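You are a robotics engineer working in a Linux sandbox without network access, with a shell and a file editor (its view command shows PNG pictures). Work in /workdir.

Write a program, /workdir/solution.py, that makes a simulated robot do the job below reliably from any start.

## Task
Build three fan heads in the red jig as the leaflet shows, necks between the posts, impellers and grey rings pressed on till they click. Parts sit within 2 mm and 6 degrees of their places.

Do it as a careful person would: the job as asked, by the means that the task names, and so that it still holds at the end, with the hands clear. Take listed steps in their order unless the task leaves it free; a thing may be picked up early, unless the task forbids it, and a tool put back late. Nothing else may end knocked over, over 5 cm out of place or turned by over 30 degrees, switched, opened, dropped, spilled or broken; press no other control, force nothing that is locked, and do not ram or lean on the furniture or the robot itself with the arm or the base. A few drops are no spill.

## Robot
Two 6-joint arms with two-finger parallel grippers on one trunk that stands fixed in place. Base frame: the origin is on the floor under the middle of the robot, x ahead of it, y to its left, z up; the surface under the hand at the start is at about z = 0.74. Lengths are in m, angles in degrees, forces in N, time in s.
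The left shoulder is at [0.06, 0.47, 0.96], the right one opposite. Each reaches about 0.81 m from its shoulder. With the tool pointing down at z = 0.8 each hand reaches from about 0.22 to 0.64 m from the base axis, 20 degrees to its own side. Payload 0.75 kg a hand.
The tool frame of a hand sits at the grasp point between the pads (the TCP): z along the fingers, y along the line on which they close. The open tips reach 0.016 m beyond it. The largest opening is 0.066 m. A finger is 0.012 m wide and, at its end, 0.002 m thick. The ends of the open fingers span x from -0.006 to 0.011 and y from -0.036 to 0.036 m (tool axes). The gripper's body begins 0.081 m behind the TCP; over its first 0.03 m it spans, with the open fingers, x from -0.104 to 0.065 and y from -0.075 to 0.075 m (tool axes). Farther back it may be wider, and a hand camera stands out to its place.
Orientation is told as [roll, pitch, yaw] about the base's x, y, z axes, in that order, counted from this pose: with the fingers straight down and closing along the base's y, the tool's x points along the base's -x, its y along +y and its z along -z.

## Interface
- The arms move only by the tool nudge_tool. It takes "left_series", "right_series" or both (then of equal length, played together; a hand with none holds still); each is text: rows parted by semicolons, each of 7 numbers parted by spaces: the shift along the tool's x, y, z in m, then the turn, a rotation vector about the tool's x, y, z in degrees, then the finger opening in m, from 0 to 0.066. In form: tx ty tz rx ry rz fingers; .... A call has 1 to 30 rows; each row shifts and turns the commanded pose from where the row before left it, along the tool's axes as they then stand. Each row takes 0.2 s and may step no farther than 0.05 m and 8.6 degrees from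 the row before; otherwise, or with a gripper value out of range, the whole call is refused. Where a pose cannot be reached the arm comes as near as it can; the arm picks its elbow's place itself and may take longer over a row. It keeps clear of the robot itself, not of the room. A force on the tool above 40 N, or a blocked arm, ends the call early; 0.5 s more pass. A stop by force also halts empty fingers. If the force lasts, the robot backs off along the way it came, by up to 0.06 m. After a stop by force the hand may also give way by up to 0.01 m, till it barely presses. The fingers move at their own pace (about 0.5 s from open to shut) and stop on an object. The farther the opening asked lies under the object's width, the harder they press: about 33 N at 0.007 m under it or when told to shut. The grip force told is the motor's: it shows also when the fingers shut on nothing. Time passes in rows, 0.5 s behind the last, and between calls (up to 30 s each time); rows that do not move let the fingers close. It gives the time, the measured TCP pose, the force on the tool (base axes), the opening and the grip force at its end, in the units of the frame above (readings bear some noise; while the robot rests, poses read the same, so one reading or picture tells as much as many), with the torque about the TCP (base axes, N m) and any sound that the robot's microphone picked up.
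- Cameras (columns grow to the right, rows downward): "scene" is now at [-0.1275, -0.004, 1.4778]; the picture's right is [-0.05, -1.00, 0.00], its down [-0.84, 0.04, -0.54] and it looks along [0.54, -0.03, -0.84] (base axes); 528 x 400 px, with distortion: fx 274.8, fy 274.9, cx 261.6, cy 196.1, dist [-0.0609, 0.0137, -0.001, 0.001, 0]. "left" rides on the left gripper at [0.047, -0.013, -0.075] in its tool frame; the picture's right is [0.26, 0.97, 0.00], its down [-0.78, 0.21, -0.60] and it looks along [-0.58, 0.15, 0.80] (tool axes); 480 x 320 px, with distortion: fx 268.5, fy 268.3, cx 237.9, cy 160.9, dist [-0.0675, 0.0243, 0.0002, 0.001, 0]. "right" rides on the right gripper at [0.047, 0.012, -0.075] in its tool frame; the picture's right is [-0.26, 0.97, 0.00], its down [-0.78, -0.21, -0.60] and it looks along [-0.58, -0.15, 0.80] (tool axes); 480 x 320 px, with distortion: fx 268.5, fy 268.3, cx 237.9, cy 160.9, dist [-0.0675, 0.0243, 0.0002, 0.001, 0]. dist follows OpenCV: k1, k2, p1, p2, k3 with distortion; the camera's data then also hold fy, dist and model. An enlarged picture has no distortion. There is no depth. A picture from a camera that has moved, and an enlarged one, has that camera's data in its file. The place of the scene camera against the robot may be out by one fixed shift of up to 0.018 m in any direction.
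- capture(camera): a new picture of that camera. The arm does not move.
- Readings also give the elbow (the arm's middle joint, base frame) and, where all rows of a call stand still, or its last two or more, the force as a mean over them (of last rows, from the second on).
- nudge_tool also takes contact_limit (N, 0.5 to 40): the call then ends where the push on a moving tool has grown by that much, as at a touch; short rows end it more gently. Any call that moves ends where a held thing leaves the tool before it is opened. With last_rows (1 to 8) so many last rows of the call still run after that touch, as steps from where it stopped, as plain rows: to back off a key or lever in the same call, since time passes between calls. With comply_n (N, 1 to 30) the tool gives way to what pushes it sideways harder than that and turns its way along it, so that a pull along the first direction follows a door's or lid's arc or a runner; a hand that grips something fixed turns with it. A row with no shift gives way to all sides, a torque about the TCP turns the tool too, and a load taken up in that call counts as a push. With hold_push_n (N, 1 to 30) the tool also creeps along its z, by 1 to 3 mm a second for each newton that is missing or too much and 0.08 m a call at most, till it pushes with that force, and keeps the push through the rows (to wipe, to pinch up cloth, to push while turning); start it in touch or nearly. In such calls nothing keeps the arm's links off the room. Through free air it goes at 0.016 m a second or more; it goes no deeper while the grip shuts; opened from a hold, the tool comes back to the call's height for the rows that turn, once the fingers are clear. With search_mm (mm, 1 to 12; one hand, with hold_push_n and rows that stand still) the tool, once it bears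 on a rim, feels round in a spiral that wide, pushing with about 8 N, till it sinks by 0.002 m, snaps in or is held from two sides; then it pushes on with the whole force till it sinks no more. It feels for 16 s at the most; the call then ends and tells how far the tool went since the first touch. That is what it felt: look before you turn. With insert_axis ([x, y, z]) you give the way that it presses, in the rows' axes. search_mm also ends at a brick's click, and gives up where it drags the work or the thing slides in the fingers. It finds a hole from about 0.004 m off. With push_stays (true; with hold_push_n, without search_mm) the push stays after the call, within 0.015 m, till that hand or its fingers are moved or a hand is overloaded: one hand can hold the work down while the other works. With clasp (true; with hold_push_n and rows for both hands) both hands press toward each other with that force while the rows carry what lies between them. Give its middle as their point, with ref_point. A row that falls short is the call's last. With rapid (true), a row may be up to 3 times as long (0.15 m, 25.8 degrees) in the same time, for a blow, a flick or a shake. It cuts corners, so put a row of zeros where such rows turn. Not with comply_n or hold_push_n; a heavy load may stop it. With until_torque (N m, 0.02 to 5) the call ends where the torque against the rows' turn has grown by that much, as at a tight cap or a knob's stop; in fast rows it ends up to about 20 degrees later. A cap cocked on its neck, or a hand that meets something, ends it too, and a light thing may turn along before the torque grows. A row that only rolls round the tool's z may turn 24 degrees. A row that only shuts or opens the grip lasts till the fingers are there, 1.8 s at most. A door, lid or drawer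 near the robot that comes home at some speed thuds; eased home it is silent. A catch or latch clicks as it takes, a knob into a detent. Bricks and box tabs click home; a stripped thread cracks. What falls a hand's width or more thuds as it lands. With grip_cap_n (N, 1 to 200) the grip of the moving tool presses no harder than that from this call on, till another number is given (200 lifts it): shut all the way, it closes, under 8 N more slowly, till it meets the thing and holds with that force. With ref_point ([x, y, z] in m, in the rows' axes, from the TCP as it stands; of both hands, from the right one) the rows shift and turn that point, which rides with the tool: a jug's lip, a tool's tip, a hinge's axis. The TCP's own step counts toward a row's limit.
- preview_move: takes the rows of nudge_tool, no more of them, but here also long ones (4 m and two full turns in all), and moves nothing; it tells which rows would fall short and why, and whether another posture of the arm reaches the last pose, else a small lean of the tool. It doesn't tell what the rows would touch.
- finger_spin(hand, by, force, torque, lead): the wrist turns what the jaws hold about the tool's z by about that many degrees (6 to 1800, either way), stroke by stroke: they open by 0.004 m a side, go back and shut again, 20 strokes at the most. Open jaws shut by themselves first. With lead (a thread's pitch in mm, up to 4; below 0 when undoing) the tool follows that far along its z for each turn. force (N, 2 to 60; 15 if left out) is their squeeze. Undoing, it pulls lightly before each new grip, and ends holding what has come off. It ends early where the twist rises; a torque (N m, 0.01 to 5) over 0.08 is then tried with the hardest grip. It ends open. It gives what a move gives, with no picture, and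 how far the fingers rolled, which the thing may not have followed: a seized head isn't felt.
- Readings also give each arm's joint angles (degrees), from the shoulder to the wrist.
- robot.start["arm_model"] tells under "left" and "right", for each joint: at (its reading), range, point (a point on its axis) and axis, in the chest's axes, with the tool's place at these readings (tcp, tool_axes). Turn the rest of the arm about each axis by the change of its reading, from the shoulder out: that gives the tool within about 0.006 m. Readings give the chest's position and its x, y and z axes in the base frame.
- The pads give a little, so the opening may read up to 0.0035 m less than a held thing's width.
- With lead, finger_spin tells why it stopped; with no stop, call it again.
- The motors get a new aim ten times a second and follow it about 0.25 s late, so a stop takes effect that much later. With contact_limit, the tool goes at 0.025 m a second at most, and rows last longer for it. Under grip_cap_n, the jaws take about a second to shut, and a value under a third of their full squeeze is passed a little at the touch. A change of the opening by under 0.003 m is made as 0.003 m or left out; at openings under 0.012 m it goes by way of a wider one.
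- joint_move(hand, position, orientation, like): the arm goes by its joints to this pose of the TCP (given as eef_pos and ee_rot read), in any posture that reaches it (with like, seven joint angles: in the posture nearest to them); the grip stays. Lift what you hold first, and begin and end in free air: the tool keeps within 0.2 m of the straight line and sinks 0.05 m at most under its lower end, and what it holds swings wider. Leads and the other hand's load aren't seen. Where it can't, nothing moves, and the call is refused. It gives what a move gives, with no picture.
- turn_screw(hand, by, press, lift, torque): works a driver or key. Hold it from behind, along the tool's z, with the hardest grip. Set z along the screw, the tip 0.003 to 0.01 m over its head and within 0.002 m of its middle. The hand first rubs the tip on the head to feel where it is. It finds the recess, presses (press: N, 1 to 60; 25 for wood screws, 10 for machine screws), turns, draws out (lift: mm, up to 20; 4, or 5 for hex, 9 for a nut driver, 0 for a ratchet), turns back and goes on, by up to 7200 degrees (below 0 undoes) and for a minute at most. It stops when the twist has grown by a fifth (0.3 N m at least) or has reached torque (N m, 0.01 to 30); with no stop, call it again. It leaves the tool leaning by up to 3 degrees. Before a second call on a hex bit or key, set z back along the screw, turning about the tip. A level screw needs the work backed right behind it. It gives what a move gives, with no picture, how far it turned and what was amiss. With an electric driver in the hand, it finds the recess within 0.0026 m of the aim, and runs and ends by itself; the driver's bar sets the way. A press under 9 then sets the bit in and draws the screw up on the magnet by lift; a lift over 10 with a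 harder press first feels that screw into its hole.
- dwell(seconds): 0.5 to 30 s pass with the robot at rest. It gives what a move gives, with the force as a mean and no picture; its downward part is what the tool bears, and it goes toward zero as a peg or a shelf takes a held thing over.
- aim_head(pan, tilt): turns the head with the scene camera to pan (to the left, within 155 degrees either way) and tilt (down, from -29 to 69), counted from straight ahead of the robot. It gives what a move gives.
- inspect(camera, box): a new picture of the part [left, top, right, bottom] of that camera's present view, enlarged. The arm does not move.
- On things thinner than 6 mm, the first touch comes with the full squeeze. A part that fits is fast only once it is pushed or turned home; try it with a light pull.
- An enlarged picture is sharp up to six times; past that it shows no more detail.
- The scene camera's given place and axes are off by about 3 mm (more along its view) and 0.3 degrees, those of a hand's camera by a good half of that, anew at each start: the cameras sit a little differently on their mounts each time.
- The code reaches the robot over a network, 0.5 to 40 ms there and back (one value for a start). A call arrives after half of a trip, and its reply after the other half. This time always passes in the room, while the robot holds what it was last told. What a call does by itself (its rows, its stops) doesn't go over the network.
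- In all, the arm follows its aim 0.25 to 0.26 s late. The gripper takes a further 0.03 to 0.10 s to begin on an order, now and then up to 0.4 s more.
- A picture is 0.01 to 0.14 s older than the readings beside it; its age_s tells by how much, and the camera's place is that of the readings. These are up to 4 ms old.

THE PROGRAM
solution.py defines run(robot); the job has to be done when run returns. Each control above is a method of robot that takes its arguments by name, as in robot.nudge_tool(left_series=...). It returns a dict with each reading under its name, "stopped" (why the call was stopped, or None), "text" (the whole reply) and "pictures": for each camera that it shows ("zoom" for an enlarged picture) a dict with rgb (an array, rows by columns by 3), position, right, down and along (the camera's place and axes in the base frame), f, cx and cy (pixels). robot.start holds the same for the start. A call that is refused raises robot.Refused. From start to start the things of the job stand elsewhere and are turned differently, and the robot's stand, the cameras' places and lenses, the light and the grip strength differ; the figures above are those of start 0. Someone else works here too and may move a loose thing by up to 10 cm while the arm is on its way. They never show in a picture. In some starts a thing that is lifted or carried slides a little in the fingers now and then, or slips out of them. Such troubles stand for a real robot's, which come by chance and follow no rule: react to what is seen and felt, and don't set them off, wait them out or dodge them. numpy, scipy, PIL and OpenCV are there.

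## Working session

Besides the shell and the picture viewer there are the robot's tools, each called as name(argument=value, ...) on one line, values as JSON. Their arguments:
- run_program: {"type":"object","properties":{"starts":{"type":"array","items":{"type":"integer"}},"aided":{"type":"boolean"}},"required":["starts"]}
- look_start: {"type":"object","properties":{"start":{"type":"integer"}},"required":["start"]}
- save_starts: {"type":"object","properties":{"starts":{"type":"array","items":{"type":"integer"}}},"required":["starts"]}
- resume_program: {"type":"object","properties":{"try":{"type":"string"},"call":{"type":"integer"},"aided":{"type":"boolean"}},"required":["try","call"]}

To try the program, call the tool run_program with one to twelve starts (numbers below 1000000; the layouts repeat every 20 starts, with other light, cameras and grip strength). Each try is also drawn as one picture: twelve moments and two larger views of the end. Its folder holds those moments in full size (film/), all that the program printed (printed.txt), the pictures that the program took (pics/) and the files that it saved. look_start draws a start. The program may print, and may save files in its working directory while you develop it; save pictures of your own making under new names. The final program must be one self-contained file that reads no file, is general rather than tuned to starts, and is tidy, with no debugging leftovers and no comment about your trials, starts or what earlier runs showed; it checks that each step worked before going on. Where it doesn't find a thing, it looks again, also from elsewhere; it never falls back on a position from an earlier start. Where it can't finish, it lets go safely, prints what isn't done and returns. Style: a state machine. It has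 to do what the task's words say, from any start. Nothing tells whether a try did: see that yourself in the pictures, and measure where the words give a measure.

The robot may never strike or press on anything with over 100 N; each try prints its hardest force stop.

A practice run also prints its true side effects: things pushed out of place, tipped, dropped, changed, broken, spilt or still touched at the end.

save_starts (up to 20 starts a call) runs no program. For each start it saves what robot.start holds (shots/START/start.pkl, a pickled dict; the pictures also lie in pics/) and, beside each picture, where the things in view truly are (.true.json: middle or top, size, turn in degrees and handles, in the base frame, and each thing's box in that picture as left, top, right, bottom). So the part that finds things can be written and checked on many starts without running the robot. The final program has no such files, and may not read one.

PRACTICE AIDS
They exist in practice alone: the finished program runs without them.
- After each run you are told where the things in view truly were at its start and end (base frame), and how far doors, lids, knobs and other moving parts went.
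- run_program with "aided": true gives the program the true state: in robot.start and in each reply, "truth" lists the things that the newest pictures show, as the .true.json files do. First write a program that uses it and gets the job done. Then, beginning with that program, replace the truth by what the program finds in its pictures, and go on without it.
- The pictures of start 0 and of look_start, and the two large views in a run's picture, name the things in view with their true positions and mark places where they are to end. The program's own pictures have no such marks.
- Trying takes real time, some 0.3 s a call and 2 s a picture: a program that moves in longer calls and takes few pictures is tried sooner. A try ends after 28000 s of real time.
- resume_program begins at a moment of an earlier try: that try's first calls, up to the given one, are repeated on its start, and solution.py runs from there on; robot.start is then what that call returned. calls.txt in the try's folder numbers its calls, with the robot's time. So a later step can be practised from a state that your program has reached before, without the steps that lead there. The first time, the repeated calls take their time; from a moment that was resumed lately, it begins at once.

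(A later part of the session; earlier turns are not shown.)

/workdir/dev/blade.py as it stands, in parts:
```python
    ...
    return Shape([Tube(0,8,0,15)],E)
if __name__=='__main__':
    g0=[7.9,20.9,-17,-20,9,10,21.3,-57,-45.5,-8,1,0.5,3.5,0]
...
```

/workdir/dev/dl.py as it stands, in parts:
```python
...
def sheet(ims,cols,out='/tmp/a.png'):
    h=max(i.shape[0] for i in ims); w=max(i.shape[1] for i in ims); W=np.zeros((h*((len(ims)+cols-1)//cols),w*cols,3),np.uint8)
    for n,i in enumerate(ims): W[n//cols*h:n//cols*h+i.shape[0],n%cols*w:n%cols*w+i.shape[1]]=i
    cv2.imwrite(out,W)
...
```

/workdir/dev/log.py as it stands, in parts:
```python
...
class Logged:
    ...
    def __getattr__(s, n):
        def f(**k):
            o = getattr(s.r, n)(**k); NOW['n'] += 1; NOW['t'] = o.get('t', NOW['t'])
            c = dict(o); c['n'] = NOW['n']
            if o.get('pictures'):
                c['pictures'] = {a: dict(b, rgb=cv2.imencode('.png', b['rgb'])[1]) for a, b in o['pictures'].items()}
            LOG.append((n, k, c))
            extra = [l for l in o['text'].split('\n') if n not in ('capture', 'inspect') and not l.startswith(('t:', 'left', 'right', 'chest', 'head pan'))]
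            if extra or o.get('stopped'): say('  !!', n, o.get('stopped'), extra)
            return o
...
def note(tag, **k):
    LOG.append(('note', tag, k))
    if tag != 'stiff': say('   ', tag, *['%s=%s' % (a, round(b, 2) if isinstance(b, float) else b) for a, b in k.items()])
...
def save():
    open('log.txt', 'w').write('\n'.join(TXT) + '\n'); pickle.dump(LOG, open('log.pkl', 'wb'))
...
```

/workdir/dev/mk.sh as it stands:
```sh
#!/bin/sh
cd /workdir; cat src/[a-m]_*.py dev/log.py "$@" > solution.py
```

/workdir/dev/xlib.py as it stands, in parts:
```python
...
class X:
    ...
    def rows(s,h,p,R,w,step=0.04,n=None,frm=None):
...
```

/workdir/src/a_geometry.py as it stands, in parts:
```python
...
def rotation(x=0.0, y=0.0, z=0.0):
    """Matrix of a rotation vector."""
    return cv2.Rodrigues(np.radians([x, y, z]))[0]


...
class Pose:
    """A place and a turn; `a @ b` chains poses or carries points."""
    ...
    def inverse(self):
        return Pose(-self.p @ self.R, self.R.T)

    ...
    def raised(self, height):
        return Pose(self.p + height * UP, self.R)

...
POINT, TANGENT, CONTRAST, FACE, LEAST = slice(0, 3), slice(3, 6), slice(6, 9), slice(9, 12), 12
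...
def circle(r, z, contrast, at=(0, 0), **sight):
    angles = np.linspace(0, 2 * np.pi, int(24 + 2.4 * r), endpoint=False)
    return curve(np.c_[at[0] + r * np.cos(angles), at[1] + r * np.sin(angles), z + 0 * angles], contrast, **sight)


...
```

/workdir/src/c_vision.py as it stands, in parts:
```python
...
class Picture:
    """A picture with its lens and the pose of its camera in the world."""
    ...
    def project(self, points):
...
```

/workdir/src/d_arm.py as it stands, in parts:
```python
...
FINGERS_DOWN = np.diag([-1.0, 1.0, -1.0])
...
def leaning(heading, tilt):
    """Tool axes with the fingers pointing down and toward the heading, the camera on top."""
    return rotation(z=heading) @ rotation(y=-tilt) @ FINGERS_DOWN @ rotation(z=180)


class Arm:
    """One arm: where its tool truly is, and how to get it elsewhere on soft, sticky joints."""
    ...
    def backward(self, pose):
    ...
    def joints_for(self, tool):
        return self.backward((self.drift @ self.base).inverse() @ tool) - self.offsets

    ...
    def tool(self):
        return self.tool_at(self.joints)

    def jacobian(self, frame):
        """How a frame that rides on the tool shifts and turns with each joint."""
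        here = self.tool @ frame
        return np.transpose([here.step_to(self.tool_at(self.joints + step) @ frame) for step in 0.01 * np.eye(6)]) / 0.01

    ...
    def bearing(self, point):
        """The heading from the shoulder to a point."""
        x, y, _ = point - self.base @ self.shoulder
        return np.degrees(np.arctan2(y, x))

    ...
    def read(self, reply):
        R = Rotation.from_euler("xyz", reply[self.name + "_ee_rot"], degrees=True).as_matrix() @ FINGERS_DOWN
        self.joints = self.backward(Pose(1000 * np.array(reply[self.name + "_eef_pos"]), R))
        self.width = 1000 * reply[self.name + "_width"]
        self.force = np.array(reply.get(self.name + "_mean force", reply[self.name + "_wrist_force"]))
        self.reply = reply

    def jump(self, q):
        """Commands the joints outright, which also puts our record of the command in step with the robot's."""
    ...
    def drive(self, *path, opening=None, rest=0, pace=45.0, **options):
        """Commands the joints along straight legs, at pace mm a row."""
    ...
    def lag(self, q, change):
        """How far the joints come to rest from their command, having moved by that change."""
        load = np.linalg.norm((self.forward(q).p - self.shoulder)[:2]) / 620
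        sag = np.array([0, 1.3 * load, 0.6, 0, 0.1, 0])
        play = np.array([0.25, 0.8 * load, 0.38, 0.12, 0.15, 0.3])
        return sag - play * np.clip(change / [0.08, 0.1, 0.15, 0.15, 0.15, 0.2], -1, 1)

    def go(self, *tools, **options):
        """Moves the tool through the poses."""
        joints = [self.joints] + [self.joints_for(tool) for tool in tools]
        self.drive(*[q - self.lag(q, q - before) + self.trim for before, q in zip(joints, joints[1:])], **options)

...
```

```bash
cd /workdir/runs/015_start12 && wc -l log.txt && grep -v "fit " log.txt | cut -c1-130 | awk 'NR<=150'
```

```text
755 log.txt
   0     0 begin
  37    68 survey
  47    68 approach left rear grille [ 28.5 280.   -4. ] seat 0 t30 h-4/-4
  49    85 grasp
  55    89     grip e=[ 0.4 -0.3  0.4  0.2 -0.3  0.9]
  56    90     width w=53.3
  58    91     held d=[1.  1.7 0.4 0.4 0.1 0. ] w=53.3
  58    91 insert
  70   100     in e=[-0.7  0.2  1.2 -0.1  2.2  0.6] f=[-0.7  1.2  6.3]
  72   101     in e=[-0.4  0.3  0.4 -0.2  0.6  0.8] f=[0.1 1.3 8. ]
  74   102     push push=5 e=[-0.4  0.4  0.5 -0.5  0.8  0.6] f=[ 0.5  0.3 11.3]
  76   103     push push=10 e=[-0.5  0.3  0.3 -0.5  0.8  1.2] f=[ 7.5 -5.6 17.2]
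  81   107     seated e=[-0.2  0.2 -0.2 -0.6 -0.   1.5] m=0.93
  81   107 approach left rear grille [ 25.9 374.1  -4. ] seat 1 t36 h12/-8
  83   110 grasp
  91   115     grip e=[-0.2 -1.2 -0.1 -0.1 -0.6 -0.6]
  92   117     width w=54.3
  94   118     held d=[-0.3  0.1  0.2  0.4 -0.2 -0.1] w=54.3
  94   118 insert
 105   126     in e=[-0.7  0.   1.1  0.1  2.6  0.3] f=[ 5.  -6.5  6.6]
 107   128     in e=[-0.2 -0.1  0.3 -0.6  0.5  0.6] f=[ 3.5 -4.1  6.8]
 109   129     push push=5 e=[-0.3 -0.   0.1 -0.2  0.2  0.2] f=[ 0.5  1.1 10.7]
 111   130     push push=10 e=[-0.3 -0.1  0.2  0.2  0.4  1.4] f=[ 1.4 -0.2 17.6]
 116   134     seated e=[-0.1 -0.4  0.1 -0.3  0.3  1.2] m=0.9
 116   134 approach left rear grille [ 19.9 461.3  -4. ] seat None t30 h8/-44
 118   138 grasp
 122   140     grip e=[-0.4  0.7 -0.2 -0.  -0.3  1.6]
 123   142     width w=53.0
 125   143     held d=[ 1.3  0.4  0.6  0.9  0.4 -0. ] w=53.0
 125   143 put_down
 129   148     down p=[-172.2    3.4   -9.1] tilt=0.6
 133   155 approach right rear grille [-172.2    3.4   -9.1] seat 2 t30 h44/4
 135   159 grasp
 139   162     grip e=[-0.4 -0.7 -0.4  0.2 -0.2 -0.4]
 140   163     width w=53.3
 142   164     held d=[ 0.6 -0.1  0.2 -0.1 -0.1 -0.2] w=53.3
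 142   164 insert
 151   170     in e=[-0.9 -0.1  1.2  0.6  2.7 -0.1] f=[-5.5 -5.5  5.5]
 153   171     in e=[-0.1  0.3  0.5 -0.3  0.5  0.5] f=[1.4 1.  6.8]
 155   172     push push=5 e=[ 0.   0.3  0.5  0.2  0.5 -0.3] f=[ 3.1  1.5 10.1]
 157   174     push push=10 e=[-0.5 -0.3  0.2 -0.1  0.7 -1.2] f=[ 4.1  1.4 15.5]
 162   177     seated e=[-0.4 -0.2 -0.2 -0.3  0.3 -1.2] m=0.93
 162   177 approach right motor [-144.4 -272.2   -4. ] seat None t24 h44/72
 165   188 grasp
 175   195     grip e=[-0.8 -0.  -0.7  1.  -0.3  2.4]
 176   196     width w=16.4
 178   197     held d=[ 0.   0.5  0.5 -0.  -0.6 -0. ] w=16.4
 178   197 put_down
 182   201     down p=[-172.2   -0.7   -8.9] tilt=0.25
 187   213 approach left motor [-172.2   -0.7   -8.9] seat 0 t30 h-68/-92
 190   222 grasp
 198   227     grip e=[-0.1  0.  -0.6 -0.3  0.3  0.6]
 199   228     width w=16.4
 201   229     held d=[0. 0. 0. 0. 0. 0.] w=16.4
 201   229 insert
 210   236     in e=[ 0.3  0.   1.5  1.2 -0.5  0.2] f=[-8.8  3.7  4. ]
 212   236     in e=[-0.1 -0.4 -0.8  0.9 -0.5  0.2] f=[-2.7 -0.1  3.8]
 214   238     push push=5 e=[ 0.1 -0.2 -1.1  1.2 -1.  -0.5] f=[-2.7 -1.5  9.8]
 216   239     push push=10 e=[-0.3  0.1 -0.3  1.9 -0.9 -0.8] f=[ 1.2 -4.6 17.4]
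 221   243     seated e=[ 0.1 -0.1 -1.6  0.2 -0.2 -0.6] m=0.55
 224   252 approach right motor [-133.9 -361.4   -4.2] seat 1 t24 h32/56
 227   261 grasp
 234   266     grip e=[-1.1  0.1 -0.7  1.3 -1.2  2.4]
 235   267     width w=16.4
 237   268     held d=[-0.6 -0.3  0.1  1.1  0.3 -0. ] w=16.4
 237   268 insert
 249   277     in e=[-0.5 -0.3  2.9 -0.5 -0.1  0.6] f=[3.3 4.3 4.3]
 251   278     in e=[-0.4 -0.1  0.6  0.1  0.2 -0.2] f=[-1.4 -0.4  7.8]
 253   280     push push=5 e=[-0.4 -0.3  0.7  0.1  0.1  0. ] f=[0.4 0.8 9.8]
 255   281     push push=10 e=[-0.4 -0.3  0.2  0.1 -0.   0.3] f=[-1.1 -0.6 15.4]
 260   285     seated e=[-0.3 -0.  -3.1  0.  -0.5  0.4] m=0.69
 260   285 approach right motor [-121.8 -452.7   -4.2] seat 2 t24 h20/56
 262   289 grasp
 274   297     grip e=[ 0.5 -0.6 -0.2  0.4 -1.   0.2]
 275   298     width w=16.4
 277   300     held d=[-0.3  0.7  0.7 -0.1 -0.2  0.1] w=16.4
 277   300 insert
 285   306     in e=[-0.1 -1.3  0.7 -0.3 -2.8  0.2] f=[3.2 1.8 3.7]
 287   307     in e=[ 0.4 -1.   0.3  0.4 -1.6 -2.6] f=[-7.9 -4.5  3.4]
 289   308     push push=5 e=[ 0.6 -1.   0.5 -0.3 -1.5 -2.9] f=[-7.5 -3.8  8.9]
 291   309     push push=10 e=[ 0.4 -0.8  0.9 -0.8 -1.  -2.7] f=[ 1.7  2.6 15.2]
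 296   314     seated e=[-0.1 -0.1 -3.  -0.1 -0.1 -2.8] m=0.78
 296   314 approach right impeller [ -78.1 -265.3   -3.4] seat None t30 h40/68
 298   316 grasp
 304   320     grip e=[-0.1 -0.1 -0.5  0.4 -0.7  0.5]
 305   322     width w=14.3
 307   323     held d=[ 0.1 -0.2 -0.1  0.1 -0.1 -0. ] w=14.3
 307   323 put_down
 311   327     down p=[-169.2    0.5   -8.6] tilt=0.09
 316   339 approach left impeller [-169.2    0.5   -8.6] seat 0 t30 h-44/-20
 318   343 grasp
 324   347     grip e=[ 0.3  0.3 -0.2  0.  -0.1  0.6]
 325   348     width w=14.3
 327   349     held d=[ 0.8 -0.3  0.3 -0.5 -0.1  0.1] w=14.3
 327   349 insert
 335   354     in e=[-0.9  0.8  1.3 -0.4 -1.8 -0.9] f=[0.9 0.1 5.7]
 337   355     in e=[-0.4  0.6  1.1 -0.  -0.4 -0.3] f=[-6.9  6.2  7.3]
 339   356     in e=[-0.3  0.4  1.  -0.  -0.1 -0.2] f=[-9.1  7.7  6.7]
 341   357     in e=[-0.3  0.4  1.2 -0.2  0.1 -0.4] f=[-7.2  6.3  6.5]
 343   358     in e=[-0.4  0.5  1.1 -0.2  0.1 -0.3] f=[-5.   4.4  7.6]
 345   359     in e=[-0.4  0.5  1.2 -0.   0.2 -0.3] f=[-4.1  4.3  7.2]
 347   360     push push=4 e=[-0.2  0.1  1.   0.2  0.3 -0.4] f=[ 5.4 -4.9  9.7]
 349   362     push push=8 e=[-0.4  0.3  1.  -0.9  0.3  0.6] f=[ 1.3 -0.2 14.1]
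 350   363   !! nudge_tool None ['heard: snap']
 351   363     push push=12 e=[-0.4  0.6  0.2 -0.8 -0.5 -0.2] f=[ 4.6 -4.5 18.6]
 353   364     push push=16 e=[-1.2  1.2  0.5 -3.5 -4.1 -0.5] f=[-4.9  3.9 23.8]
 355   365     push push=20 e=[-2.3  1.5  0.8 -4.9 -6.9 -1. ] f=[-9.2  7.4 29.2]
 360   369     seated e=[ 0.5  0.2  1.3  0.3  0.1 -0.6] m=0.63
 362   374 approach right impeller [ -62.6 -352.7   -3.5] seat 1 t30 h28/60
 365   383 grasp
 373   389     grip e=[ 0.4 -0.1 -0.3  0.2 -0.4 -0.1]
 374   390     width w=14.3
 376   391     held d=[ 1.6  0.4 -0.4  0.4 -0.1  3.7] w=14.3
 376   391 insert
 390   402     in e=[ 0.  -0.1  1.4 -0.  -0.5  0.8] f=[2.9 2.8 6. ]
 392   403     in e=[ 0.1 -0.1  1.1 -0.2 -0.5  0.5] f=[-10.4  -8.5   7.9]
 394   404     in e=[-0.1 -0.2  1.2 -0.1 -0.4  0.2] f=[-7.8 -4.9  6.7]
 396   405     in e=[-0.1 -0.2  1.2 -0.  -0.3  0.2] f=[-10.   -9.3   7. ]
 398   406     in e=[-0.1 -0.2  1.2 -0.2 -0.3  0.1] f=[-8.  -6.9  5.9]
 400   407     in e=[-0.1 -0.2  1.2 -0.1 -0.2  0.1] f=[-0.9 -0.9  6.8]
 402   408     push push=4 e=[ 0.2 -0.1  1.1 -0.2  0.  -0.1] f=[3.9 2.7 9.6]
 404   409     push push=8 e=[ 0.1 -0.4  1.  -0.3 -1.2  0.6] f=[-2.  -1.1 14.3]
 405   410   !! nudge_tool None ['heard: snap']
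 406   410     push push=12 e=[-0.1 -0.4  0.3  1.5 -2.  -0.1] f=[-6.9 -4.9 18.6]
 408   412     push push=16 e=[-0.7 -1.1  0.8  3.8 -3.9 -0.2] f=[-8.3 -6.9 24.2]
 410   413     push push=20 e=[-1.1 -1.5  1.2  4.5 -4.8 -1.1] f=[-12.3 -10.2  27.9]
 415   417     seated e=[ 0.5  0.2  0.3  0.3  0.1 -1.2] m=0.67
 415   417 approach right impeller [ -54.9 -440.3   -3.7] seat 2 t30 h20/56
 417   421 grasp
 424   426     grip e=[-0.5  0.1 -0.4  0.3 -0.6 -0.5]
 425   427     width w=14.6
 427   428     held d=[ 0.9 -0.2  0.2  0.1 -0.1 -0.2] w=14.6
 427   428 insert
 436   435     in e=[-0.8 -1.4  1.9  0.1 -0.8  2.4] f=[0.2 0.1 4.1]
 438   436     in e=[ 0.2 -0.3  0.7  0.2 -0.7  1.3] f=[-7.5 -5.8  5.9]
 440   437     push push=4 e=[-0.1 -0.6  0.6  0.3 -0.4  0.4] f=[1.5 0.8 8.8]
 442   439     push push=8 e=[-0.2 -0.7  0.7  0.8 -1.3  0.9] f=[ 2.2  1.4 13.8]
 444   440     push push=12 e=[-0.7 -1.1  1.   2.3 -1.9  1.9] f=[-0.7 -0.1 18.8]
 445   441   !! nudge_tool None ['heard: snap']
 446   441     push push=16 e=[-1.5 -1.3  0.4  4.9 -6.7  3.1] f=[-4.2 -2.2 23.1]
 448   442     push push=20 e=[-1.6 -1.4  0.5  5.4 -6.7  3.1] f=[-7.  -4.1 26.1]
 453   447     seated e=[ 0.4  0.4 -0.3 -0.2  0.3  4.4] m=0.68
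 456   456 approach left barrel [-48.5 277.3  -5.1] seat 0 t30 h-4/-4
 458   459 grasp
 463   464     grip e=[-0.3  0.6  0.4  0.1 -0.5  1.3]
 464   465     width w=55.6
 466   466     held d=[ 0.9 -0.6  0.  -0.9 -1.9 -0.2] w=55.6
 466   466 insert
 476   473     in e=[ 0.1  0.2  0.2  0.3 -0.6  1.1] f=[ 5.  -3.6  9.6]
 478   474     push push=5 e=[ 0.2  0.1  0.  -0.1 -0.7  1.3] f=[-2.   1.5 11.9]
```

```bash
cd /workdir/runs/015_start12 && grep -v "fit " log.txt | cut -c1-130 | awk 'NR>150' | grep -v "grasp\|insert\|put_down\|width\|grip e"; cd ../..; cat > dev/an15.py <<'E'
exec(open('/workdir/dev/dl.py').read())
L=pickle.load(open(sys.argv[1]+'/log.pkl','rb'))
S=[o for n,t,o in L if n=='note' and t=='stiff']
tau=np.array([-(np.degrees(o['J'][:3]/1000).T@o['f']+o['J'][3:].T@o['m']) for o in S]); dq=np.array([o['dq'] for o in S]); r=np.array([np.hypot(*o['J'][:2,0])*57.3/620 for o in S]); fz=np.array([o['f'][2] for o in S])
for j in range(6):
    A=np.c_[tau[:,j],np.ones(len(S)),r]; x=np.linalg.lstsq(A,dq[:,j],rcond=None)[0]; print(j,'K %.3f'%(1/x[0]),x[1:],'res %.3f'%np.std(A@x-dq[:,j]),'tau range',tau[:,j].min().round(2),tau[:,j].max().round(2))
E
python3 dev/an15.py runs/015_start12
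```

```text
 480   475     push push=10 e=[-0.1  0.9 -0.3 -1.2  0.   1.9] f=[-1.1  2.2 17. ]
 485   479     seated e=[0.1 0.1 0.7 0.2 0.  0.6] m=0.9
 485   479 approach left barrel [-52.9 367.6  -4.9] seat 1 t30 h-52/-52
 496   496     held d=[ 1.1 -0.1  0.1  0.5 -1.   1.1] w=55.1
 509   506     in e=[-0.8  0.6 -0.4  1.2 -0.1  0.3] f=[-12.8  12.2   4.5]
 511   508     push push=5 e=[-0.3  0.5 -0.6  0.7 -0.1  0.8] f=[ 9.9 -9.5 10.7]
 513   509     push push=10 e=[-0.4  0.7 -0.9  0.7 -0.5  0.9] f=[ 3.4 -3.2 16.9]
 518   513     seated e=[-0.5  0.  -0.7  0.6 -0.1  0.4] m=0.91
 518   513 approach left barrel [-59.4 456.4  -5.1] seat None t30 h-64/-64
 531   526     held d=[ 0.3  0.5  0.2  0.6 -1.1 -1.9] w=55.6
 535   532     down p=[-175.2    2.    -9. ] tilt=0.71
 540   544 approach right barrel [-175.2    2.    -9. ] seat 2 t30 h28/28
 553   557     held d=[ 0.   0.4  0.4 -0.  -0.3  0.2] w=55.4
 561   563     in e=[-0.7 -0.5 -0.5  0.1  0.2 -0.4] f=[0.1 0.1 3.8]
 563   564     push push=5 e=[-0.7 -0.3 -3.8  0.5 -0.6 -0.2] f=[6.  5.4 8.1]
 565   565     push push=10 e=[-0.6 -0.6 -4.   0.4 -0.7 -0.3] f=[-1.6  0.2 15.3]
 570   569     seated e=[-0.4 -0.6 -3.9  0.4 -0.1 -0.1] m=0.92
 570   569 approach right circuit board carrier [   9.5 -252.2   -3.9] seat None t30 h16/44
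 580   577     held d=[ 0.2 -1.   0.2 -0.2 -0.3 -0.1] w=31.5
 584   582     down p=[-169.4    3.    -8. ] tilt=0.01
 588   588 approach left circuit board carrier [-169.4    3.    -8. ] seat 0 t30 h-68/-56
 599   603     held d=[-0.9 -0.5  0.3  0.2 -0.2 -0. ] w=31.2
 609   610     in e=[-0.4  0.7  2.5  1.4  0.3 -1. ] f=[ 1.6 -0.6  7.3]
 611   611     in e=[0.1 0.1 2.3 0.7 0.2 0.7] f=[ 4.5 -3.7  8.6]
 613   612     in e=[ 0.5 -0.3  2.6  0.6 -0.3  0.9] f=[ 2.4 -3.2  8.2]
 615   613     in e=[ 0.6 -0.4  2.7  0.4 -0.5  1.1] f=[ 3.4 -1.7  9.3]
 617   614     in e=[ 0.6 -0.4  2.6  0.2 -0.5  1.2] f=[ 4.  -2.8  9.7]
 619   615     in e=[ 0.6 -0.4  2.5  0.2 -0.5  1.2] f=[ 3.7 -1.8  9.4]
 621   616     push push=5 e=[ 0.5 -0.3  2.4  0.1 -0.5  1. ] f=[-0.9 -1.1 10.1]
 623   617     push push=10 e=[ 0.6 -0.2  2.3  0.7 -0.7 -0.1] f=[ 4.6 -3.3 16.1]
 628   621     seated e=[-0.7 -0.1  2.6  0.1  0.1 -0.4] m=0.92
 631   631 approach right circuit board carrier [  20.6 -341.5   -4. ] seat 1 t30 h4/28
 641   640     held d=[-0.1 -0.8  0.4 -0.5  0.4  0. ] w=31.2
 649   646     in e=[-0.5  0.5  2.6  0.1  0.8 -0.9] f=[-4.1 -3.8  8.8]
 651   647     in e=[ 0.9  1.8  2.5  0.2  0.5 -0.7] f=[-5.9 -4.9  6.8]
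 653   648     in e=[ 0.9  1.8  2.5  0.1  0.4 -0.9] f=[3.1 2.9 7.5]
 655   649     in e=[ 1.1  2.   2.4  0.   0.5 -1. ] f=[6.8 6.2 9.4]
 657   650     in e=[ 1.2  2.   2.5  0.   0.5 -1.2] f=[5.7 6.5 8.2]
 659   651     in e=[ 1.2  2.   2.5  0.   0.5 -1.4] f=[6.1 6.8 8.3]
 661   652     push push=5 e=[ 0.7  1.6  2.3  0.3  0.3 -1.9] f=[6.5 5.8 9.8]
 663   653     push push=10 e=[ 0.   0.8  2.2  1.   0.1 -1.5] f=[ 3.7  3.6 16.7]
 668   657     seated e=[-0.1 -0.2  2.7 -0.   0.  -1.3] m=0.98
 668   657 approach right circuit board carrier [  29.4 -429.2   -3.9] seat 2 t30 h12/56
 682   677     held d=[ 0.6 -0.4  0.5 -0.5  0.   0. ] w=31.2
 689   683     in e=[ 1.3  0.5  2.8 -1.6  0.9  1.4] f=[-0.1 -1.7  9.3]
 691   684     in e=[ 1.8  0.9  3.2 -1.6  0.2  1.2] f=[3.7 2.3 9.7]
 693   685     in e=[ 2.2  1.   3.5 -1.  -0.   0.3] f=[ 0.4  0.7 10.3]
 695   686     in e=[ 2.1  1.1  3.4 -0.8  0.1 -0. ] f=[3.3 1.2 9.8]
 697   687     in e=[ 2.1  1.1  3.5 -0.8  0.   0. ] f=[ 3.9  1.8 11.7]
 699   688     in e=[ 2.2  1.1  3.5 -0.8  0.   0. ] f=[ 3.6  1.8 10.3]
 701   689     push push=5 e=[ 1.8  0.8  2.9 -0.8 -0.3  0.8] f=[ 1.9  2.5 10.8]
 703   690     push push=10 e=[ 1.6  0.8  2.7 -1.4 -0.2  2.1] f=[ 1.6  2.9 16.3]
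 708   694     seated e=[-0.1  1.2  3.1 -0.6  0.3  2.2] m=0.91
 711   704 approach left grey ring [114.7 289.4  -4.2] seat 0 t30 h0/-16
 720   712     held d=[ 0.6 -0.2  0.4  0.5  0.1  0.1] w=55.6
 727   717     in e=[-0.2 -0.1  2.7  0.8  0.1  0.7] f=[-6.4  4.2  9.3]
 729   718     in e=[-0.2 -0.2  2.9 -0.3  0.2  2.4] f=[ 1.7 -1.6  9.5]
 731   719     in e=[-0.1 -0.3  2.9 -1.  -0.2  2.2] f=[-0.6 -0.7  8.9]
 733   720     in e=[-0.2 -0.3  2.5 -0.1 -0.5  1. ] f=[-4.8  1.8  8.6]
 735   721     in e=[-0.2 -0.2  2.4 -0.  -0.4  1.1] f=[-5.3  2.7  8. ]
 737   722     in e=[-0.2 -0.2  2.4 -0.1 -0.3  1.2] f=[-5.1  3.5  8.1]
 739   723     push push=4 e=[-0.5  0.1  2.3 -0.  -0.3  1.1] f=[-2.7  1.6  9.8]
 741   724     push push=8 e=[-0.8  0.1  2.  -0.7  0.4  1.2] f=[ 2.4 -2.6 13.9]
 742   726   !! nudge_tool None ['heard: snap']
 743   726     push push=12 e=[-2.1  0.8  1.4  0.5  0.2  0.8] f=[-4.1  3.8 19.2]
 745   727     push push=16 e=[-2.2  1.1  1.3  0.2 -0.1  1.8] f=[-2.2  1.7 25. ]
 747   728     push push=20 e=[-1.7  2.2  1.3 -1.2  0.8  2.4] f=[-4.   3.7 28.6]
 752   732     seated e=[-0.5  0.2  1.5  0.2 -0.1  2.4] m=0.9
 752   732 approach left grey ring [108.7 375.4  -4.1] seat None t30 h-24/-68
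 764   750     held d=[ 0.8  0.9  0.3  0.4 -0.   0.2] w=55.1
 768   755     down p=[-170.9    0.4   -9.6] tilt=0.26
 773   767 approach right grey ring [-170.9    0.4   -9.6] seat 1 t30 h68/56
 786   783     held d=[-0.   1.   0.3 -0.3 -0.2  0.1] w=55.4
 792   787     in e=[ 0.3  0.4  1.4 -0.4 -0.2  1.9] f=[-1.4 -2.1  7.3]
 794   788     in e=[ 0.4  0.3  1.4  0.4 -0.1  1.1] f=[3.  3.  7.9]
 796   789     in e=[ 0.4  0.4  1.3  0.6 -0.3  0.9] f=[5.5 5.4 8.8]
 798   790     in e=[ 0.  -0.   1.4  0.6  0.1  0.7] f=[-10.5  -9.1   8. ]
 800   791     in e=[ 0.1 -0.   1.4  0.5 -0.   0.7] f=[-7.4 -6.6  6.6]
 802   792     in e=[ 0.  -0.   1.4  0.5 -0.   0.7] f=[-7.1 -6.8  7.7]
 804   794     push push=4 e=[-0.2 -0.3  1.2 -0.  -0.3  0.7] f=[ 0.5 -0.3  9.9]
 805   795   !! nudge_tool None ['heard: snap']
 806   795     push push=8 e=[-0.2  0.   0.6  0.5  0.4  0.2] f=[-0.8 -0.  13.8]
 808   796     push push=12 e=[-0.2  0.1  0.5  0.5  0.   1. ] f=[-2.7 -1.  18.9]
 810   797     push push=16 e=[-0.2  0.   0.5  0.7  0.2  1.2] f=[ 2.5  4.2 23.7]
 812   798     push push=20 e=[-0.1 -0.1  0.8  0.2 -0.1  1.6] f=[-5.6 -1.9 28.7]
 817   802     seated e=[ 2.3  0.9  0.5 -0.1  0.1  1.5] m=0.87
 820   812 approach left grey ring [105.3 465.3  -4.2] seat None t30 h-16/-68
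 832   828     held d=[ 0.3 -0.3  0.1 -0.  -0.   0.1] w=55.9
 836   834     down p=[-172.7    1.7   -9.2] tilt=0.68
 841   846 approach right grey ring [-172.7    1.7   -9.2] seat 2 t30 h48/16
 850   855     held d=[ 0.8  0.4  0.8 -0.5 -0.1  0.2] w=55.4
 858   861     in e=[ 0.2  1.5  2.5 -0.7  0.5  0.9] f=[-2.6 -2.9  8.9]
 860   862     in e=[ 0.4  1.5  2.5 -0.   0.6 -0.4] f=[-2.3 -0.9  9.2]
 862   863     in e=[ 0.6  1.3  2.7 -0.1 -0.1 -0.8] f=[0.4 0.  9.4]
 864   864     in e=[ 0.6  1.4  2.8  0.5 -0.2 -1.2] f=[-1.9 -1.3  9.2]
 866   865     in e=[ 0.5  1.4  2.8  0.2 -0.1 -0.3] f=[-1.2  0.8  9.6]
 868   866     in e=[ 0.5  1.3  2.8  0.2 -0.4 -0.3] f=[-0.2  0.9  9.6]
 870   867     push push=4 e=[ 0.1  1.2  2.6  0.1  0.1 -0.1] f=[-3.4 -3.  10. ]
 872   868     push push=8 e=[-0.2  1.1  2.3  0.4  0.3 -0.5] f=[-0.8 -1.7 15.6]
 873   869   !! nudge_tool None ['heard: snap']
 874   869     push push=12 e=[-0.1  1.   1.6 -1.   0.7  0.4] f=[ 1.1 -0.  20.2]
 876   870     push push=16 e=[-0.1  1.   1.5 -1.   1.3 -2. ] f=[-1.2 -2.5 25.7]
 878   872     push push=20 e=[-0.2  1.   1.7 -1.8  1.3 -3.4] f=[-0.6 -2.2 33. ]
 883   876     seated e=[ 0.   0.9  2.  -0.3  0.1 -3.9] m=0.91
 883   876 finish
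0 K 2.303 [-0.87  0.95] res 0.166 tau range -1.76 1.83
1 K 3.473 [ 0.52 -1.88] res 0.304 tau range 3.93 19.52
2 K 4.350 [ 1.16 -1.7 ] res 0.448 tau range 0.35 10.96
3 K 0.952 [ 0.9  -0.89] res 0.183 tau range -1.81 2.24
4 K 4.194 [0.61 0.41] res 0.546 tau range -0.85 3.59
5 K 0.896 [-0.29  0.32] res 0.249 tau range -0.36 0.52
```

```bash
cd /workdir && cat >> dev/an15.py <<'E'
np.set_printoptions(precision=2)
for i in list(range(12,22))+list(range(len(S)-5,len(S))): print(S[i]['q'].round(),'dq',dq[i],'tau',tau[i])
print([ (k,v) for n,t,o in L if n=='nudge_tool' and 'heard' in o['text'] for k,v in o.items() if 'snap' in str(v) and k!='text'][:1])
E
python3 dev/an15.py runs/015_start12 | tail -16
cat > dev/fits.py <<'E'
"""fits.py RUN n1,n2,... [cols scale]: overlays of logged fits at those call numbers"""
exec(open('/workdir/dev/dl.py').read())
def load(run):
    L=pickle.load(open(run+'/log.pkl','rb')); P={o['n']:o for n,t,o in L if n in('capture','inspect')}
    return L,P
def pose(t): return Pose(t[1],t[2])
def picture(P,o):
    d=dict(list(P[o['n']]['pictures'].values())[0]); d['rgb']=cv2.imdecode(d['rgb'],1); return Picture(d,pose(o['camera']))
if __name__=='__main__':
    L,P=load(sys.argv[1]); ims=[]; k=float(sys.argv[4]) if len(sys.argv)>4 else 1
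    for c in map(int,sys.argv[2].split(',')):
        F=[o for n,t,o in L if n=='fit' and o['n']==c]
        if not F:
            im=cv2.resize(cv2.imdecode(list(P[c]['pictures'].values())[0]['rgb'],1)[...,::-1],None,fx=k,fy=k)
        else:
            pic=picture(P,F[0]); im=cv2.resize(pic.rgb[...,::-1],None,fx=k,fy=k,interpolation=cv2.INTER_CUBIC).clip(0,255).astype(np.uint8)
        for o in F:
            if not o['count']: continue
            pic.camera=pose(o['camera'])
            for u,g in zip(pic.project(pose(o['pose'])@o['edges'][:,POINT]),o['agrees']): cv2.circle(im,tuple(np.round(((u+.5)*k-.5)*16).astype(int)),10,(0,255,0) if g else (0,0,255),-1,cv2.LINE_AA,4)
        im=np.ascontiguousarray(im); cv2.putText(im,str(c),(4,16),0,.55,(0,255,255),1); ims.append(im)
    sheet(ims,int(sys.argv[3]) if len(sys.argv)>3 else 3)
E
grep -n "fit " runs/015_start12/log.txt | awk '$2>=188 && $2<=222 || $2>=316 && $2<=360' | cut -d: -f2 | head -50
python3 dev/fits.py runs/015_start12 190,192,201,203,212,221,320,327,329,335,360,466
```

```text
[-41.  46.  73.  14.  36. 146.] dq [-0.01  0.38  0.13 -0.4   0.79  0.04] tau [ 0.39  6.93  5.61 -0.57  1.93 -0.12]
[-41.  46.  73.  14.  36. 145.] dq [ 0.05  1.19  0.75 -0.49  1.   -0.31] tau [-0.14  9.05  5.58 -0.76  1.58 -0.17]
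[-41.  46.  73.  13.  36. 146.] dq [-0.04  2.09  0.99 -1.01  1.75  0.4 ] tau [ 0.45 12.29  8.5  -0.77  2.53 -0.08]
[-40.  46.  73.  11.  37. 148.] dq [ 0.03  3.    1.38 -0.39  1.75 -0.23] tau [ 0.22 13.93  6.75 -0.69  1.27 -0.08]
[-40.  47.  70.   7.  41. 151.] dq [-0.06  3.88  1.22 -0.62  2.03 -0.1 ] tau [ 0.12 16.3   6.8  -0.59  0.51 -0.04]
[ 40.  57.  52.  15.  46. 158.] dq [ 0.06  0.46 -0.03 -0.35  0.99  0.15] tau [ 0.47  7.06  4.87 -0.32  1.68 -0.03]
[ 40.  57.  51.  14.  46. 158.] dq [ 0.06  1.15  1.02 -0.46  0.85 -0.11] tau [-0.33  9.16  4.85 -0.52  0.9  -0.01]
[ 40.  57.  51.  13.  47. 160.] dq [-0.07  2.28  0.9  -0.6   1.95  0.1 ] tau [-0.71 11.44  5.21 -0.51  0.61  0.09]
[ 41.  58.  49.  10.  49. 162.] dq [ 0.03  2.98  1.82 -0.4   1.62 -0.17] tau [-0.32 14.3   6.19 -0.43  0.16  0.02]
[ 41.  59.  46.   7.  53. 165.] dq [-0.04  4.19  1.1  -0.62  2.65  0.34] tau [-0.56 16.36  6.7  -0.35 -0.1   0.07]
[  40.   42.   79.  -19.   32. -135.] dq [0.25 0.37 0.18 0.68 0.87 0.14] tau [0.3  5.52 2.23 0.53 0.16 0.15]
[  40.   42.   79.  -18.   33. -135.] dq [0.48 1.14 0.86 0.86 1.05 0.42] tau [0.62 9.21 5.07 0.93 1.01 0.21]
[  40.   42.   79.  -18.   33. -136.] dq [0.63 1.95 1.17 1.25 1.55 0.21] tau [ 0.62 12.11  7.28  1.15  1.61  0.22]
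[  40.   42.   79.  -16.   34. -134.] dq [0.64 2.7  1.9  1.23 1.65 0.41] tau [ 0.79 15.19  8.36  1.25  1.84  0.22]
[  39.   42.   79.  -15.   34. -133.] dq [0.81 3.59 2.46 1.84 2.09 1.05] tau [ 0.91 19.52 10.96  1.96  2.36  0.52]
[('heard', 'snap')]
 190   222       fit motor 0.55/134 [-0.3 -2.3 -1.8  0.   0.  -0. ]
 192   223       fit motor 0.46/134 [ 0.1 -0.7 -1.6 -0.   0.  -0. ]
 201   229       fit motor 0.35/109 [-0.9 -0.   0.1 -0.  -0.5 -0. ]
 203   232       fit motor 0.46/110 [-0.4  0.2  0.5 -0.5 -1.2  0. ]
 203   232       fit built 0.93/219 [-0.4  0.1  0.   0.2 -0.2  0.1]
 207   234       fit motor 0.50/110 [ 0.  -0.2  0.5 -0.4  0.   0. ]
 207   234       fit built 0.88/205 [ 0.3  0.1  0.1  0.  -0.   0. ]
 210   236       fit motor 0.49/111 [ 0.2 -0.   0.7  0.4 -0.2  0.1]
 210   236       fit built 0.71/204 [ 0.2  0.5  0.7 -0.  -0.1  0.2]
 212   236       fit motor 0.53/111 [-0.  -0.1  0.4 -0.2  0.1  0.1]
 212   236       fit built 0.78/203 [-0.3 -0.4 -0.4 -0.1  0.2 -0. ]
 214   238       fit motor 0.47/112 [ 0.   0.1  0.1 -0.  -0.1  0. ]
 214   238       fit built 0.79/206 [-0.   0.  -0.1 -0.   0.1 -0.2]
 216   239       fit motor 0.42/112 [-0.3  0.1  0.8 -0.2  0.8  0. ]
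 216   239       fit built 0.75/208 [ 0.4  0.1 -0.1 -0.1  0.1  0.1]
 221   243       fit built 0.97/353 [-0.7 -0.4  0.   0.1 -0.1 -0.1]
 221   243       fit motor 0.55/134 [ 0.6 -0.1 -1.5  0.2 -0.2  0.1]
 318   343       fit impeller 0.84/209 [ 0.1 -1.3  0.4 -0.1 -0.1 -0.1]
 320   344       fit impeller 0.78/171 [-0.  -0.1 -0.5 -0.1 -0.   0.1]
 327   349       fit impeller 0.84/116 [ 0.8 -0.3  0.3 -0.5 -0.1  0.1]
 329   351       fit impeller 0.74/117 [ 0.   0.   0.1  0.2 -0.1 -0.2]
 329   351       fit built 0.76/506 [-0.4  0.4  0.5  0.1 -0.5  0.1]
 332   353       fit impeller 0.75/116 [-0.  -0.  -0.  -0.5  0.2  0. ]
 332   353       fit built 0.78/513 [ 0.1  0.  -0.3  0.  -0.1 -0. ]
 335   354       fit impeller 0.65/120 [ 0.6 -0.4  0.1 -0.6 -2.5 -0.4]
 335   354       fit built 0.76/549 [-0.4 -0.   0.1  0.1  0.1 -0.2]
 337   355       fit impeller 0.68/120 [-0.2  0.3 -0.1  0.6  0.8  0.1]
 337   355       fit built 0.72/544 [ 0.2 -0.1 -0.1 -0.   0.1 -0. ]
 339   356       fit impeller 0.71/119 [-0.   0.  -0.   0.   0.2 -0. ]
 339   356       fit built 0.73/546 [-0.2 -0.1 -0.1  0.   0.1 -0.1]
 341   357       fit impeller 0.66/117 [-0.  -0.1  0.1 -0.1 -0.1 -0.1]
 341   357       fit built 0.74/547 [ 0.2  0.1  0.   0.  -0.1  0.2]
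 343   358       fit impeller 0.65/117 [ 0. -0. -0.  0. -0.  0.]
 343   358       fit built 0.75/546 [-0.1  0.  -0.  -0.  -0.  -0. ]
 345   359       fit impeller 0.66/117 [-0.   0.   0.   0.1  0.   0. ]
 345   359       fit built 0.76/546 [ 0.  -0.   0.  -0.  -0.1 -0. ]
 347   360       fit impeller 0.73/117 [ 0.   0.2 -0.1  0.5  0.1 -0.2]
 347   360       fit built 0.76/551 [ 0.2  0.1 -0.1  0.1 -0.   0.1]
 349   362       fit impeller 0.67/119 [ 0.1 -0.1  0.1 -0.5 -0.6  0.1]
 349   362       fit built 0.76/555 [-0.  -0.1 -0.  -0.1 -0.1 -0. ]
 351   363       fit impeller 0.68/120 [ 0.3 -0.   0.1  0.2 -1.  -0.4]
 351   363       fit built 0.75/555 [0.  0.3 0.2 0.1 0.1 0. ]
 353   364       fit impeller 0.66/125 [ 2.  -0.8  1.4 -2.4 -5.2 -1. ]
 353   364       fit built 0.73/563 [-0.3 -0.1 -0.4 -0.   0.  -0.1]
 355   365       fit impeller 0.59/128 [ 1.5 -0.7  0.5 -2.3 -5.9 -0.3]
 355   365       fit built 0.75/556 [ 0.3 -0.1 -0.  -0.1  0.  -0.1]
 360   369       fit built 0.65/731 [-0.3 -0.   0.6 -0.3  0.4 -0.3]
 360   369       fit impeller 0.63/208 [ 2.9 -1.1  0.2  0.3  0.1  0.3]
```

View /tmp/a.png

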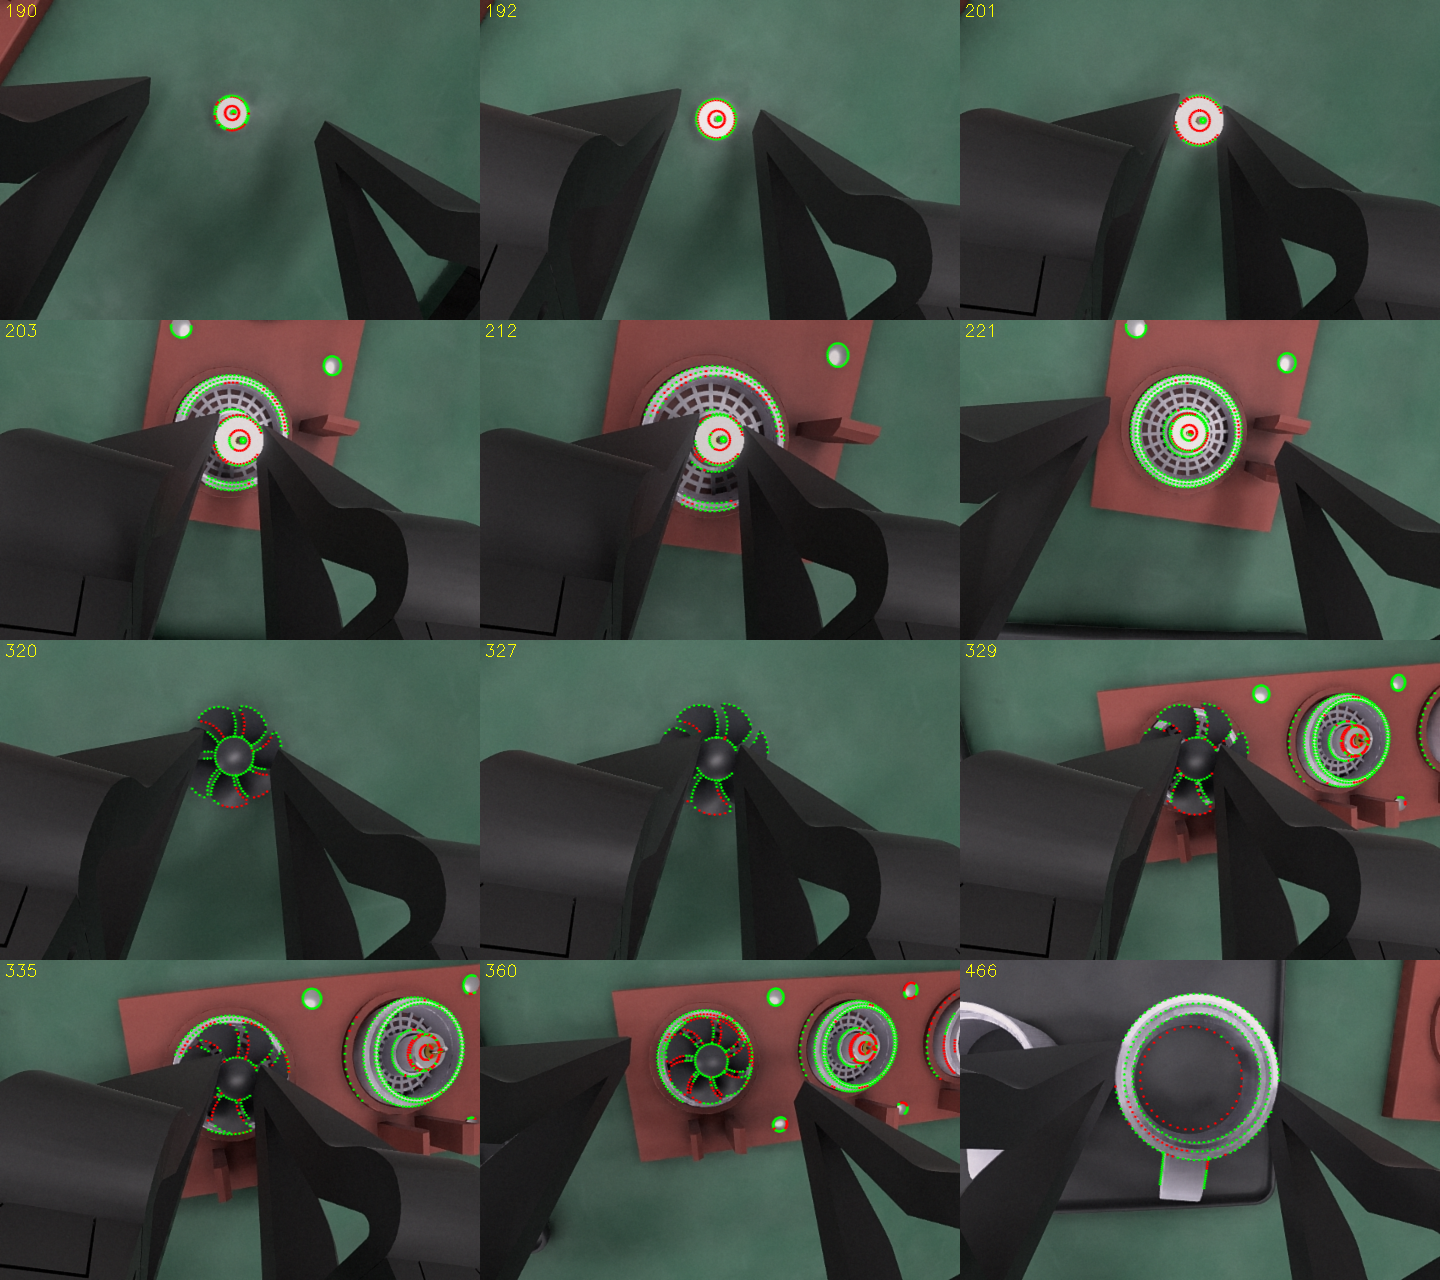

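```bash
cd /workdir && cat > dev/an16.py <<'E'
exec(open('/workdir/dev/dl.py').read())
L=pickle.load(open(sys.argv[1]+'/log.pkl','rb'))
class R: start=L[0][2]
A={h:Arm(R,h) for h in('left','right')}; cmd={}; rows=[]
for n,k,o in L[1:]:
    if n=='joint_move':
        cmd[k['hand']]=Pose(1000*np.array(k['position']),Rotation.from_euler('xyz',k['orientation'],degrees=True).as_matrix()@FINGERS_DOWN)
    if n=='nudge_tool':
        h='left' if 'left_series' in k else 'right'; a=A[h]; S=np.array([[float(x) for x in r.split()] for r in k[h+'_series'].split(';')])
        for r in S: cmd[h]=cmd[h]@Pose(1000*r[:3],rotation(*r[3:6]))
        a.read(o); J=a.jacobian(Pose()); F=np.array(o[h+'_wrist_force']); M=np.array(o[h+'_torque'])
        rows.append((h,a.joints,a.backward(cmd[h])-a.joints,-(np.degrees(J[:3]/1000).T@F+J[3:].T@M),F,M,np.abs(S[:,:6]).sum()>0,len(S),J))
D=[(b[2]-a[2],b[3]-a[3],b[4]-a[4],b[5]-a[5],b[8]) for a,b in zip(rows,rows[1:]) if a[0]==b[0] and np.abs(a[1]-b[1]).max()<2 and max(a[4][2],b[4][2])<8]
X=np.array([d[0] for d in D]); Y=np.array([d[1] for d in D]); print(len(D),X.std(0),Y.std(0))
K=np.linalg.lstsq(X,Y,rcond=None)[0]; print(K.T); print((Y-X@K).std(0)); print(np.corrcoef(Y.T)); print(np.array([d[3] for d in D]).std(0))
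E
python3 dev/an16.py runs/011_start3; python3 dev/an16.py runs/015_start12
```

```text
378 [0.18 0.43 0.35 0.25 0.31 0.37] [0.64 1.59 2.21 0.2  1.3  0.09]
[[ 1.05 -0.13  0.07  0.13  0.21  0.09]
 [ 0.33  1.71  2.8  -0.13  2.18 -0.05]
 [ 0.65 -0.22  4.71 -0.21  5.03 -0.08]
 [ 0.1   0.01 -0.04  0.39 -0.01  0.3 ]
 [ 0.44 -0.76  2.64 -0.12  3.22 -0.1 ]
 [ 0.02  0.02 -0.03  0.24 -0.02  0.23]]
[0.6  0.66 1.17 0.18 0.73 0.06]
[[ 1.   -0.01  0.05  0.15  0.08  0.05]
 [-0.01  1.    0.84 -0.09  0.69 -0.08]
 [ 0.05  0.84  1.   -0.09  0.96 -0.13]
 [ 0.15 -0.09 -0.09  1.   -0.08  0.55]
 [ 0.08  0.69  0.96 -0.08  1.   -0.14]
 [ 0.05 -0.08 -0.13  0.55 -0.14  1.  ]]
[0.12 0.11 0.09]
268 [0.19 0.38 0.4  0.63 0.31 0.66] [0.57 1.48 1.91 0.19 1.09 0.08]
[[ 0.43  0.07  0.03  0.08  0.03 -0.01]
 [ 0.14  2.38  1.78 -0.54  1.27 -0.28]
 [ 0.08  0.11  3.47 -0.67  3.37 -0.32]
 [ 0.22 -0.01  0.    0.3  -0.04  0.25]
 [ 0.3  -0.57  1.64 -0.12  2.12 -0.02]
 [ 0.02  0.01  0.01  0.17  0.02  0.17]]
[0.56 0.88 1.23 0.17 0.76 0.06]
[[ 1.    0.11  0.09  0.16  0.12 -0.03]
 [ 0.11  1.    0.73 -0.08  0.54  0.01]
 [ 0.09  0.73  1.   -0.05  0.93 -0.01]
 [ 0.16 -0.08 -0.05  1.   -0.02  0.51]
 [ 0.12  0.54  0.93 -0.02  1.    0.02]
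 [-0.03  0.01 -0.01  0.51  0.02  1.  ]]
[0.11 0.11 0.08]
```

```bash
cd /workdir && cat > dev/x6.py <<'E'
def run(robot):
    robot=Logged(robot); A=[Arm(robot,h) for h in('left','right')]
    for a in A: a.jump(a.home)
    K=np.array([1.2,4.6,4.0,1.0,1.3,0.6]); tip=Pose((0,0,16))
    for a in A:
        for off,tilt in ((20,8),(50,30)):
            P=np.array([330,60*a.side,740]); b=a.bearing(P); T=Pose(P,leaning(b+a.side*off,tilt))@tip.inverse()
            a.go(T.raised(100),T.raised(25),opening=0.0,rest=2)
            a.go(T.raised(-14),pace=8,rest=2); q=a.joints.copy(); J=np.degrees(a.jacobian(tip)[:3]/1000); u=rotation(z=b)
            try:
                for F in [(0,0,5),(0,0,10),(0,0,17)]+[(x,0,17) for x in(4,8,12,4,-4,-8,-12,-4,0)]+[(0,y,17) for y in(3,6,9,3,-3,-6,-9,0)]+[(0,0,8),(0,0,0)]:
                    f=u@np.array(F)*[1,1,-1]; a.drive(q-a.lag(q,np.zeros(6))+J.T@f/K,rest=2)
                    note('stiff',dq=a.command-a.joints,f=a.force,m=np.array(a.reply[a.name+'_torque']),q=a.joints,J=a.jacobian(Pose()),F=F,u=u,tip=(a.tool@tip).p,g=(a.name,off))
            except Stopped as e: print(e); a.jump(a.joints_for(T.raised(50)))
            a.go(T.raised(100))
        a.drive(a.home)
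    save()
E
dev/mk.sh dev/x6.py
```

```text
(no output)
```

run_program(starts=[0], aided=true)

```text
start 0: the program ran to its end; ended at 136 s after 104 calls; force stops 0; side effects: none; picture: runs/016_start0/film.png
truly, at the start (base frame, m): rear grille middle [0.57, 0.167, 0.752], turned -80.0 degrees; small motor middle [0.528, -0.301, 0.758], turned 22.0 degrees; head barrel middle [0.481, 0.169, 0.762], turned -97.0 degrees; circuit board carrier middle [0.679, -0.333, 0.752], turned 156.0 degrees; rear grille middle [0.572, 0.261, 0.752], turned -57.0 degrees; small motor middle [0.508, -0.388, 0.758], turned 31.0 degrees; head barrel middle [0.481, 0.259, 0.762], turned -91.0 degrees; circuit board carrier middle [0.66, -0.42, 0.752], turned -26.0 degrees; rear grille middle [0.571, 0.349, 0.752], turned 111.0 degrees; small motor middle [0.489, -0.479, 0.758], turned -77.0 degrees; head barrel middle [0.48, 0.347, 0.762], turned -85.0 degrees; circuit board carrier middle [0.64, -0.506, 0.752], turned -79.0 degrees; black impeller middle [0.594, -0.317, 0.752], turned 83.0 degrees; grey front ring middle [0.656, 0.172, 0.75], turned -120.0 degrees; black impeller middle [0.58, -0.405, 0.752], turned 151.0 degrees; grey front ring middle [0.655, 0.258, 0.75], turned -95.0 degrees
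truly, at the end (base frame, m): rear grille middle [0.57, 0.167, 0.752], turned -80.0 degrees; small motor middle [0.528, -0.301, 0.758], turned 22.0 degrees; head barrel middle [0.481, 0.169, 0.762], turned -97.0 degrees; circuit board carrier middle [0.679, -0.333, 0.752], turned 156.0 degrees; rear grille middle [0.572, 0.261, 0.752], turned -57.0 degrees; small motor middle [0.508, -0.388, 0.758], turned 31.0 degrees; head barrel middle [0.481, 0.259, 0.762], turned -91.0 degrees; circuit board carrier middle [0.66, -0.42, 0.752], turned -26.0 degrees; rear grille middle [0.571, 0.349, 0.752], turned 111.0 degrees; small motor middle [0.489, -0.479, 0.758], turned -77.0 degrees; head barrel middle [0.48, 0.347, 0.762], turned -85.0 degrees; circuit board carrier middle [0.64, -0.506, 0.752], turned -79.0 degrees; black impeller middle [0.594, -0.317, 0.752], turned 83.0 degrees; grey front ring middle [0.656, 0.172, 0.75], turned -120.0 degrees; black impeller middle [0.58, -0.405, 0.752], turned 151.0 degrees; grey front ring middle [0.655, 0.258, 0.75], turned -95.0 degrees
```

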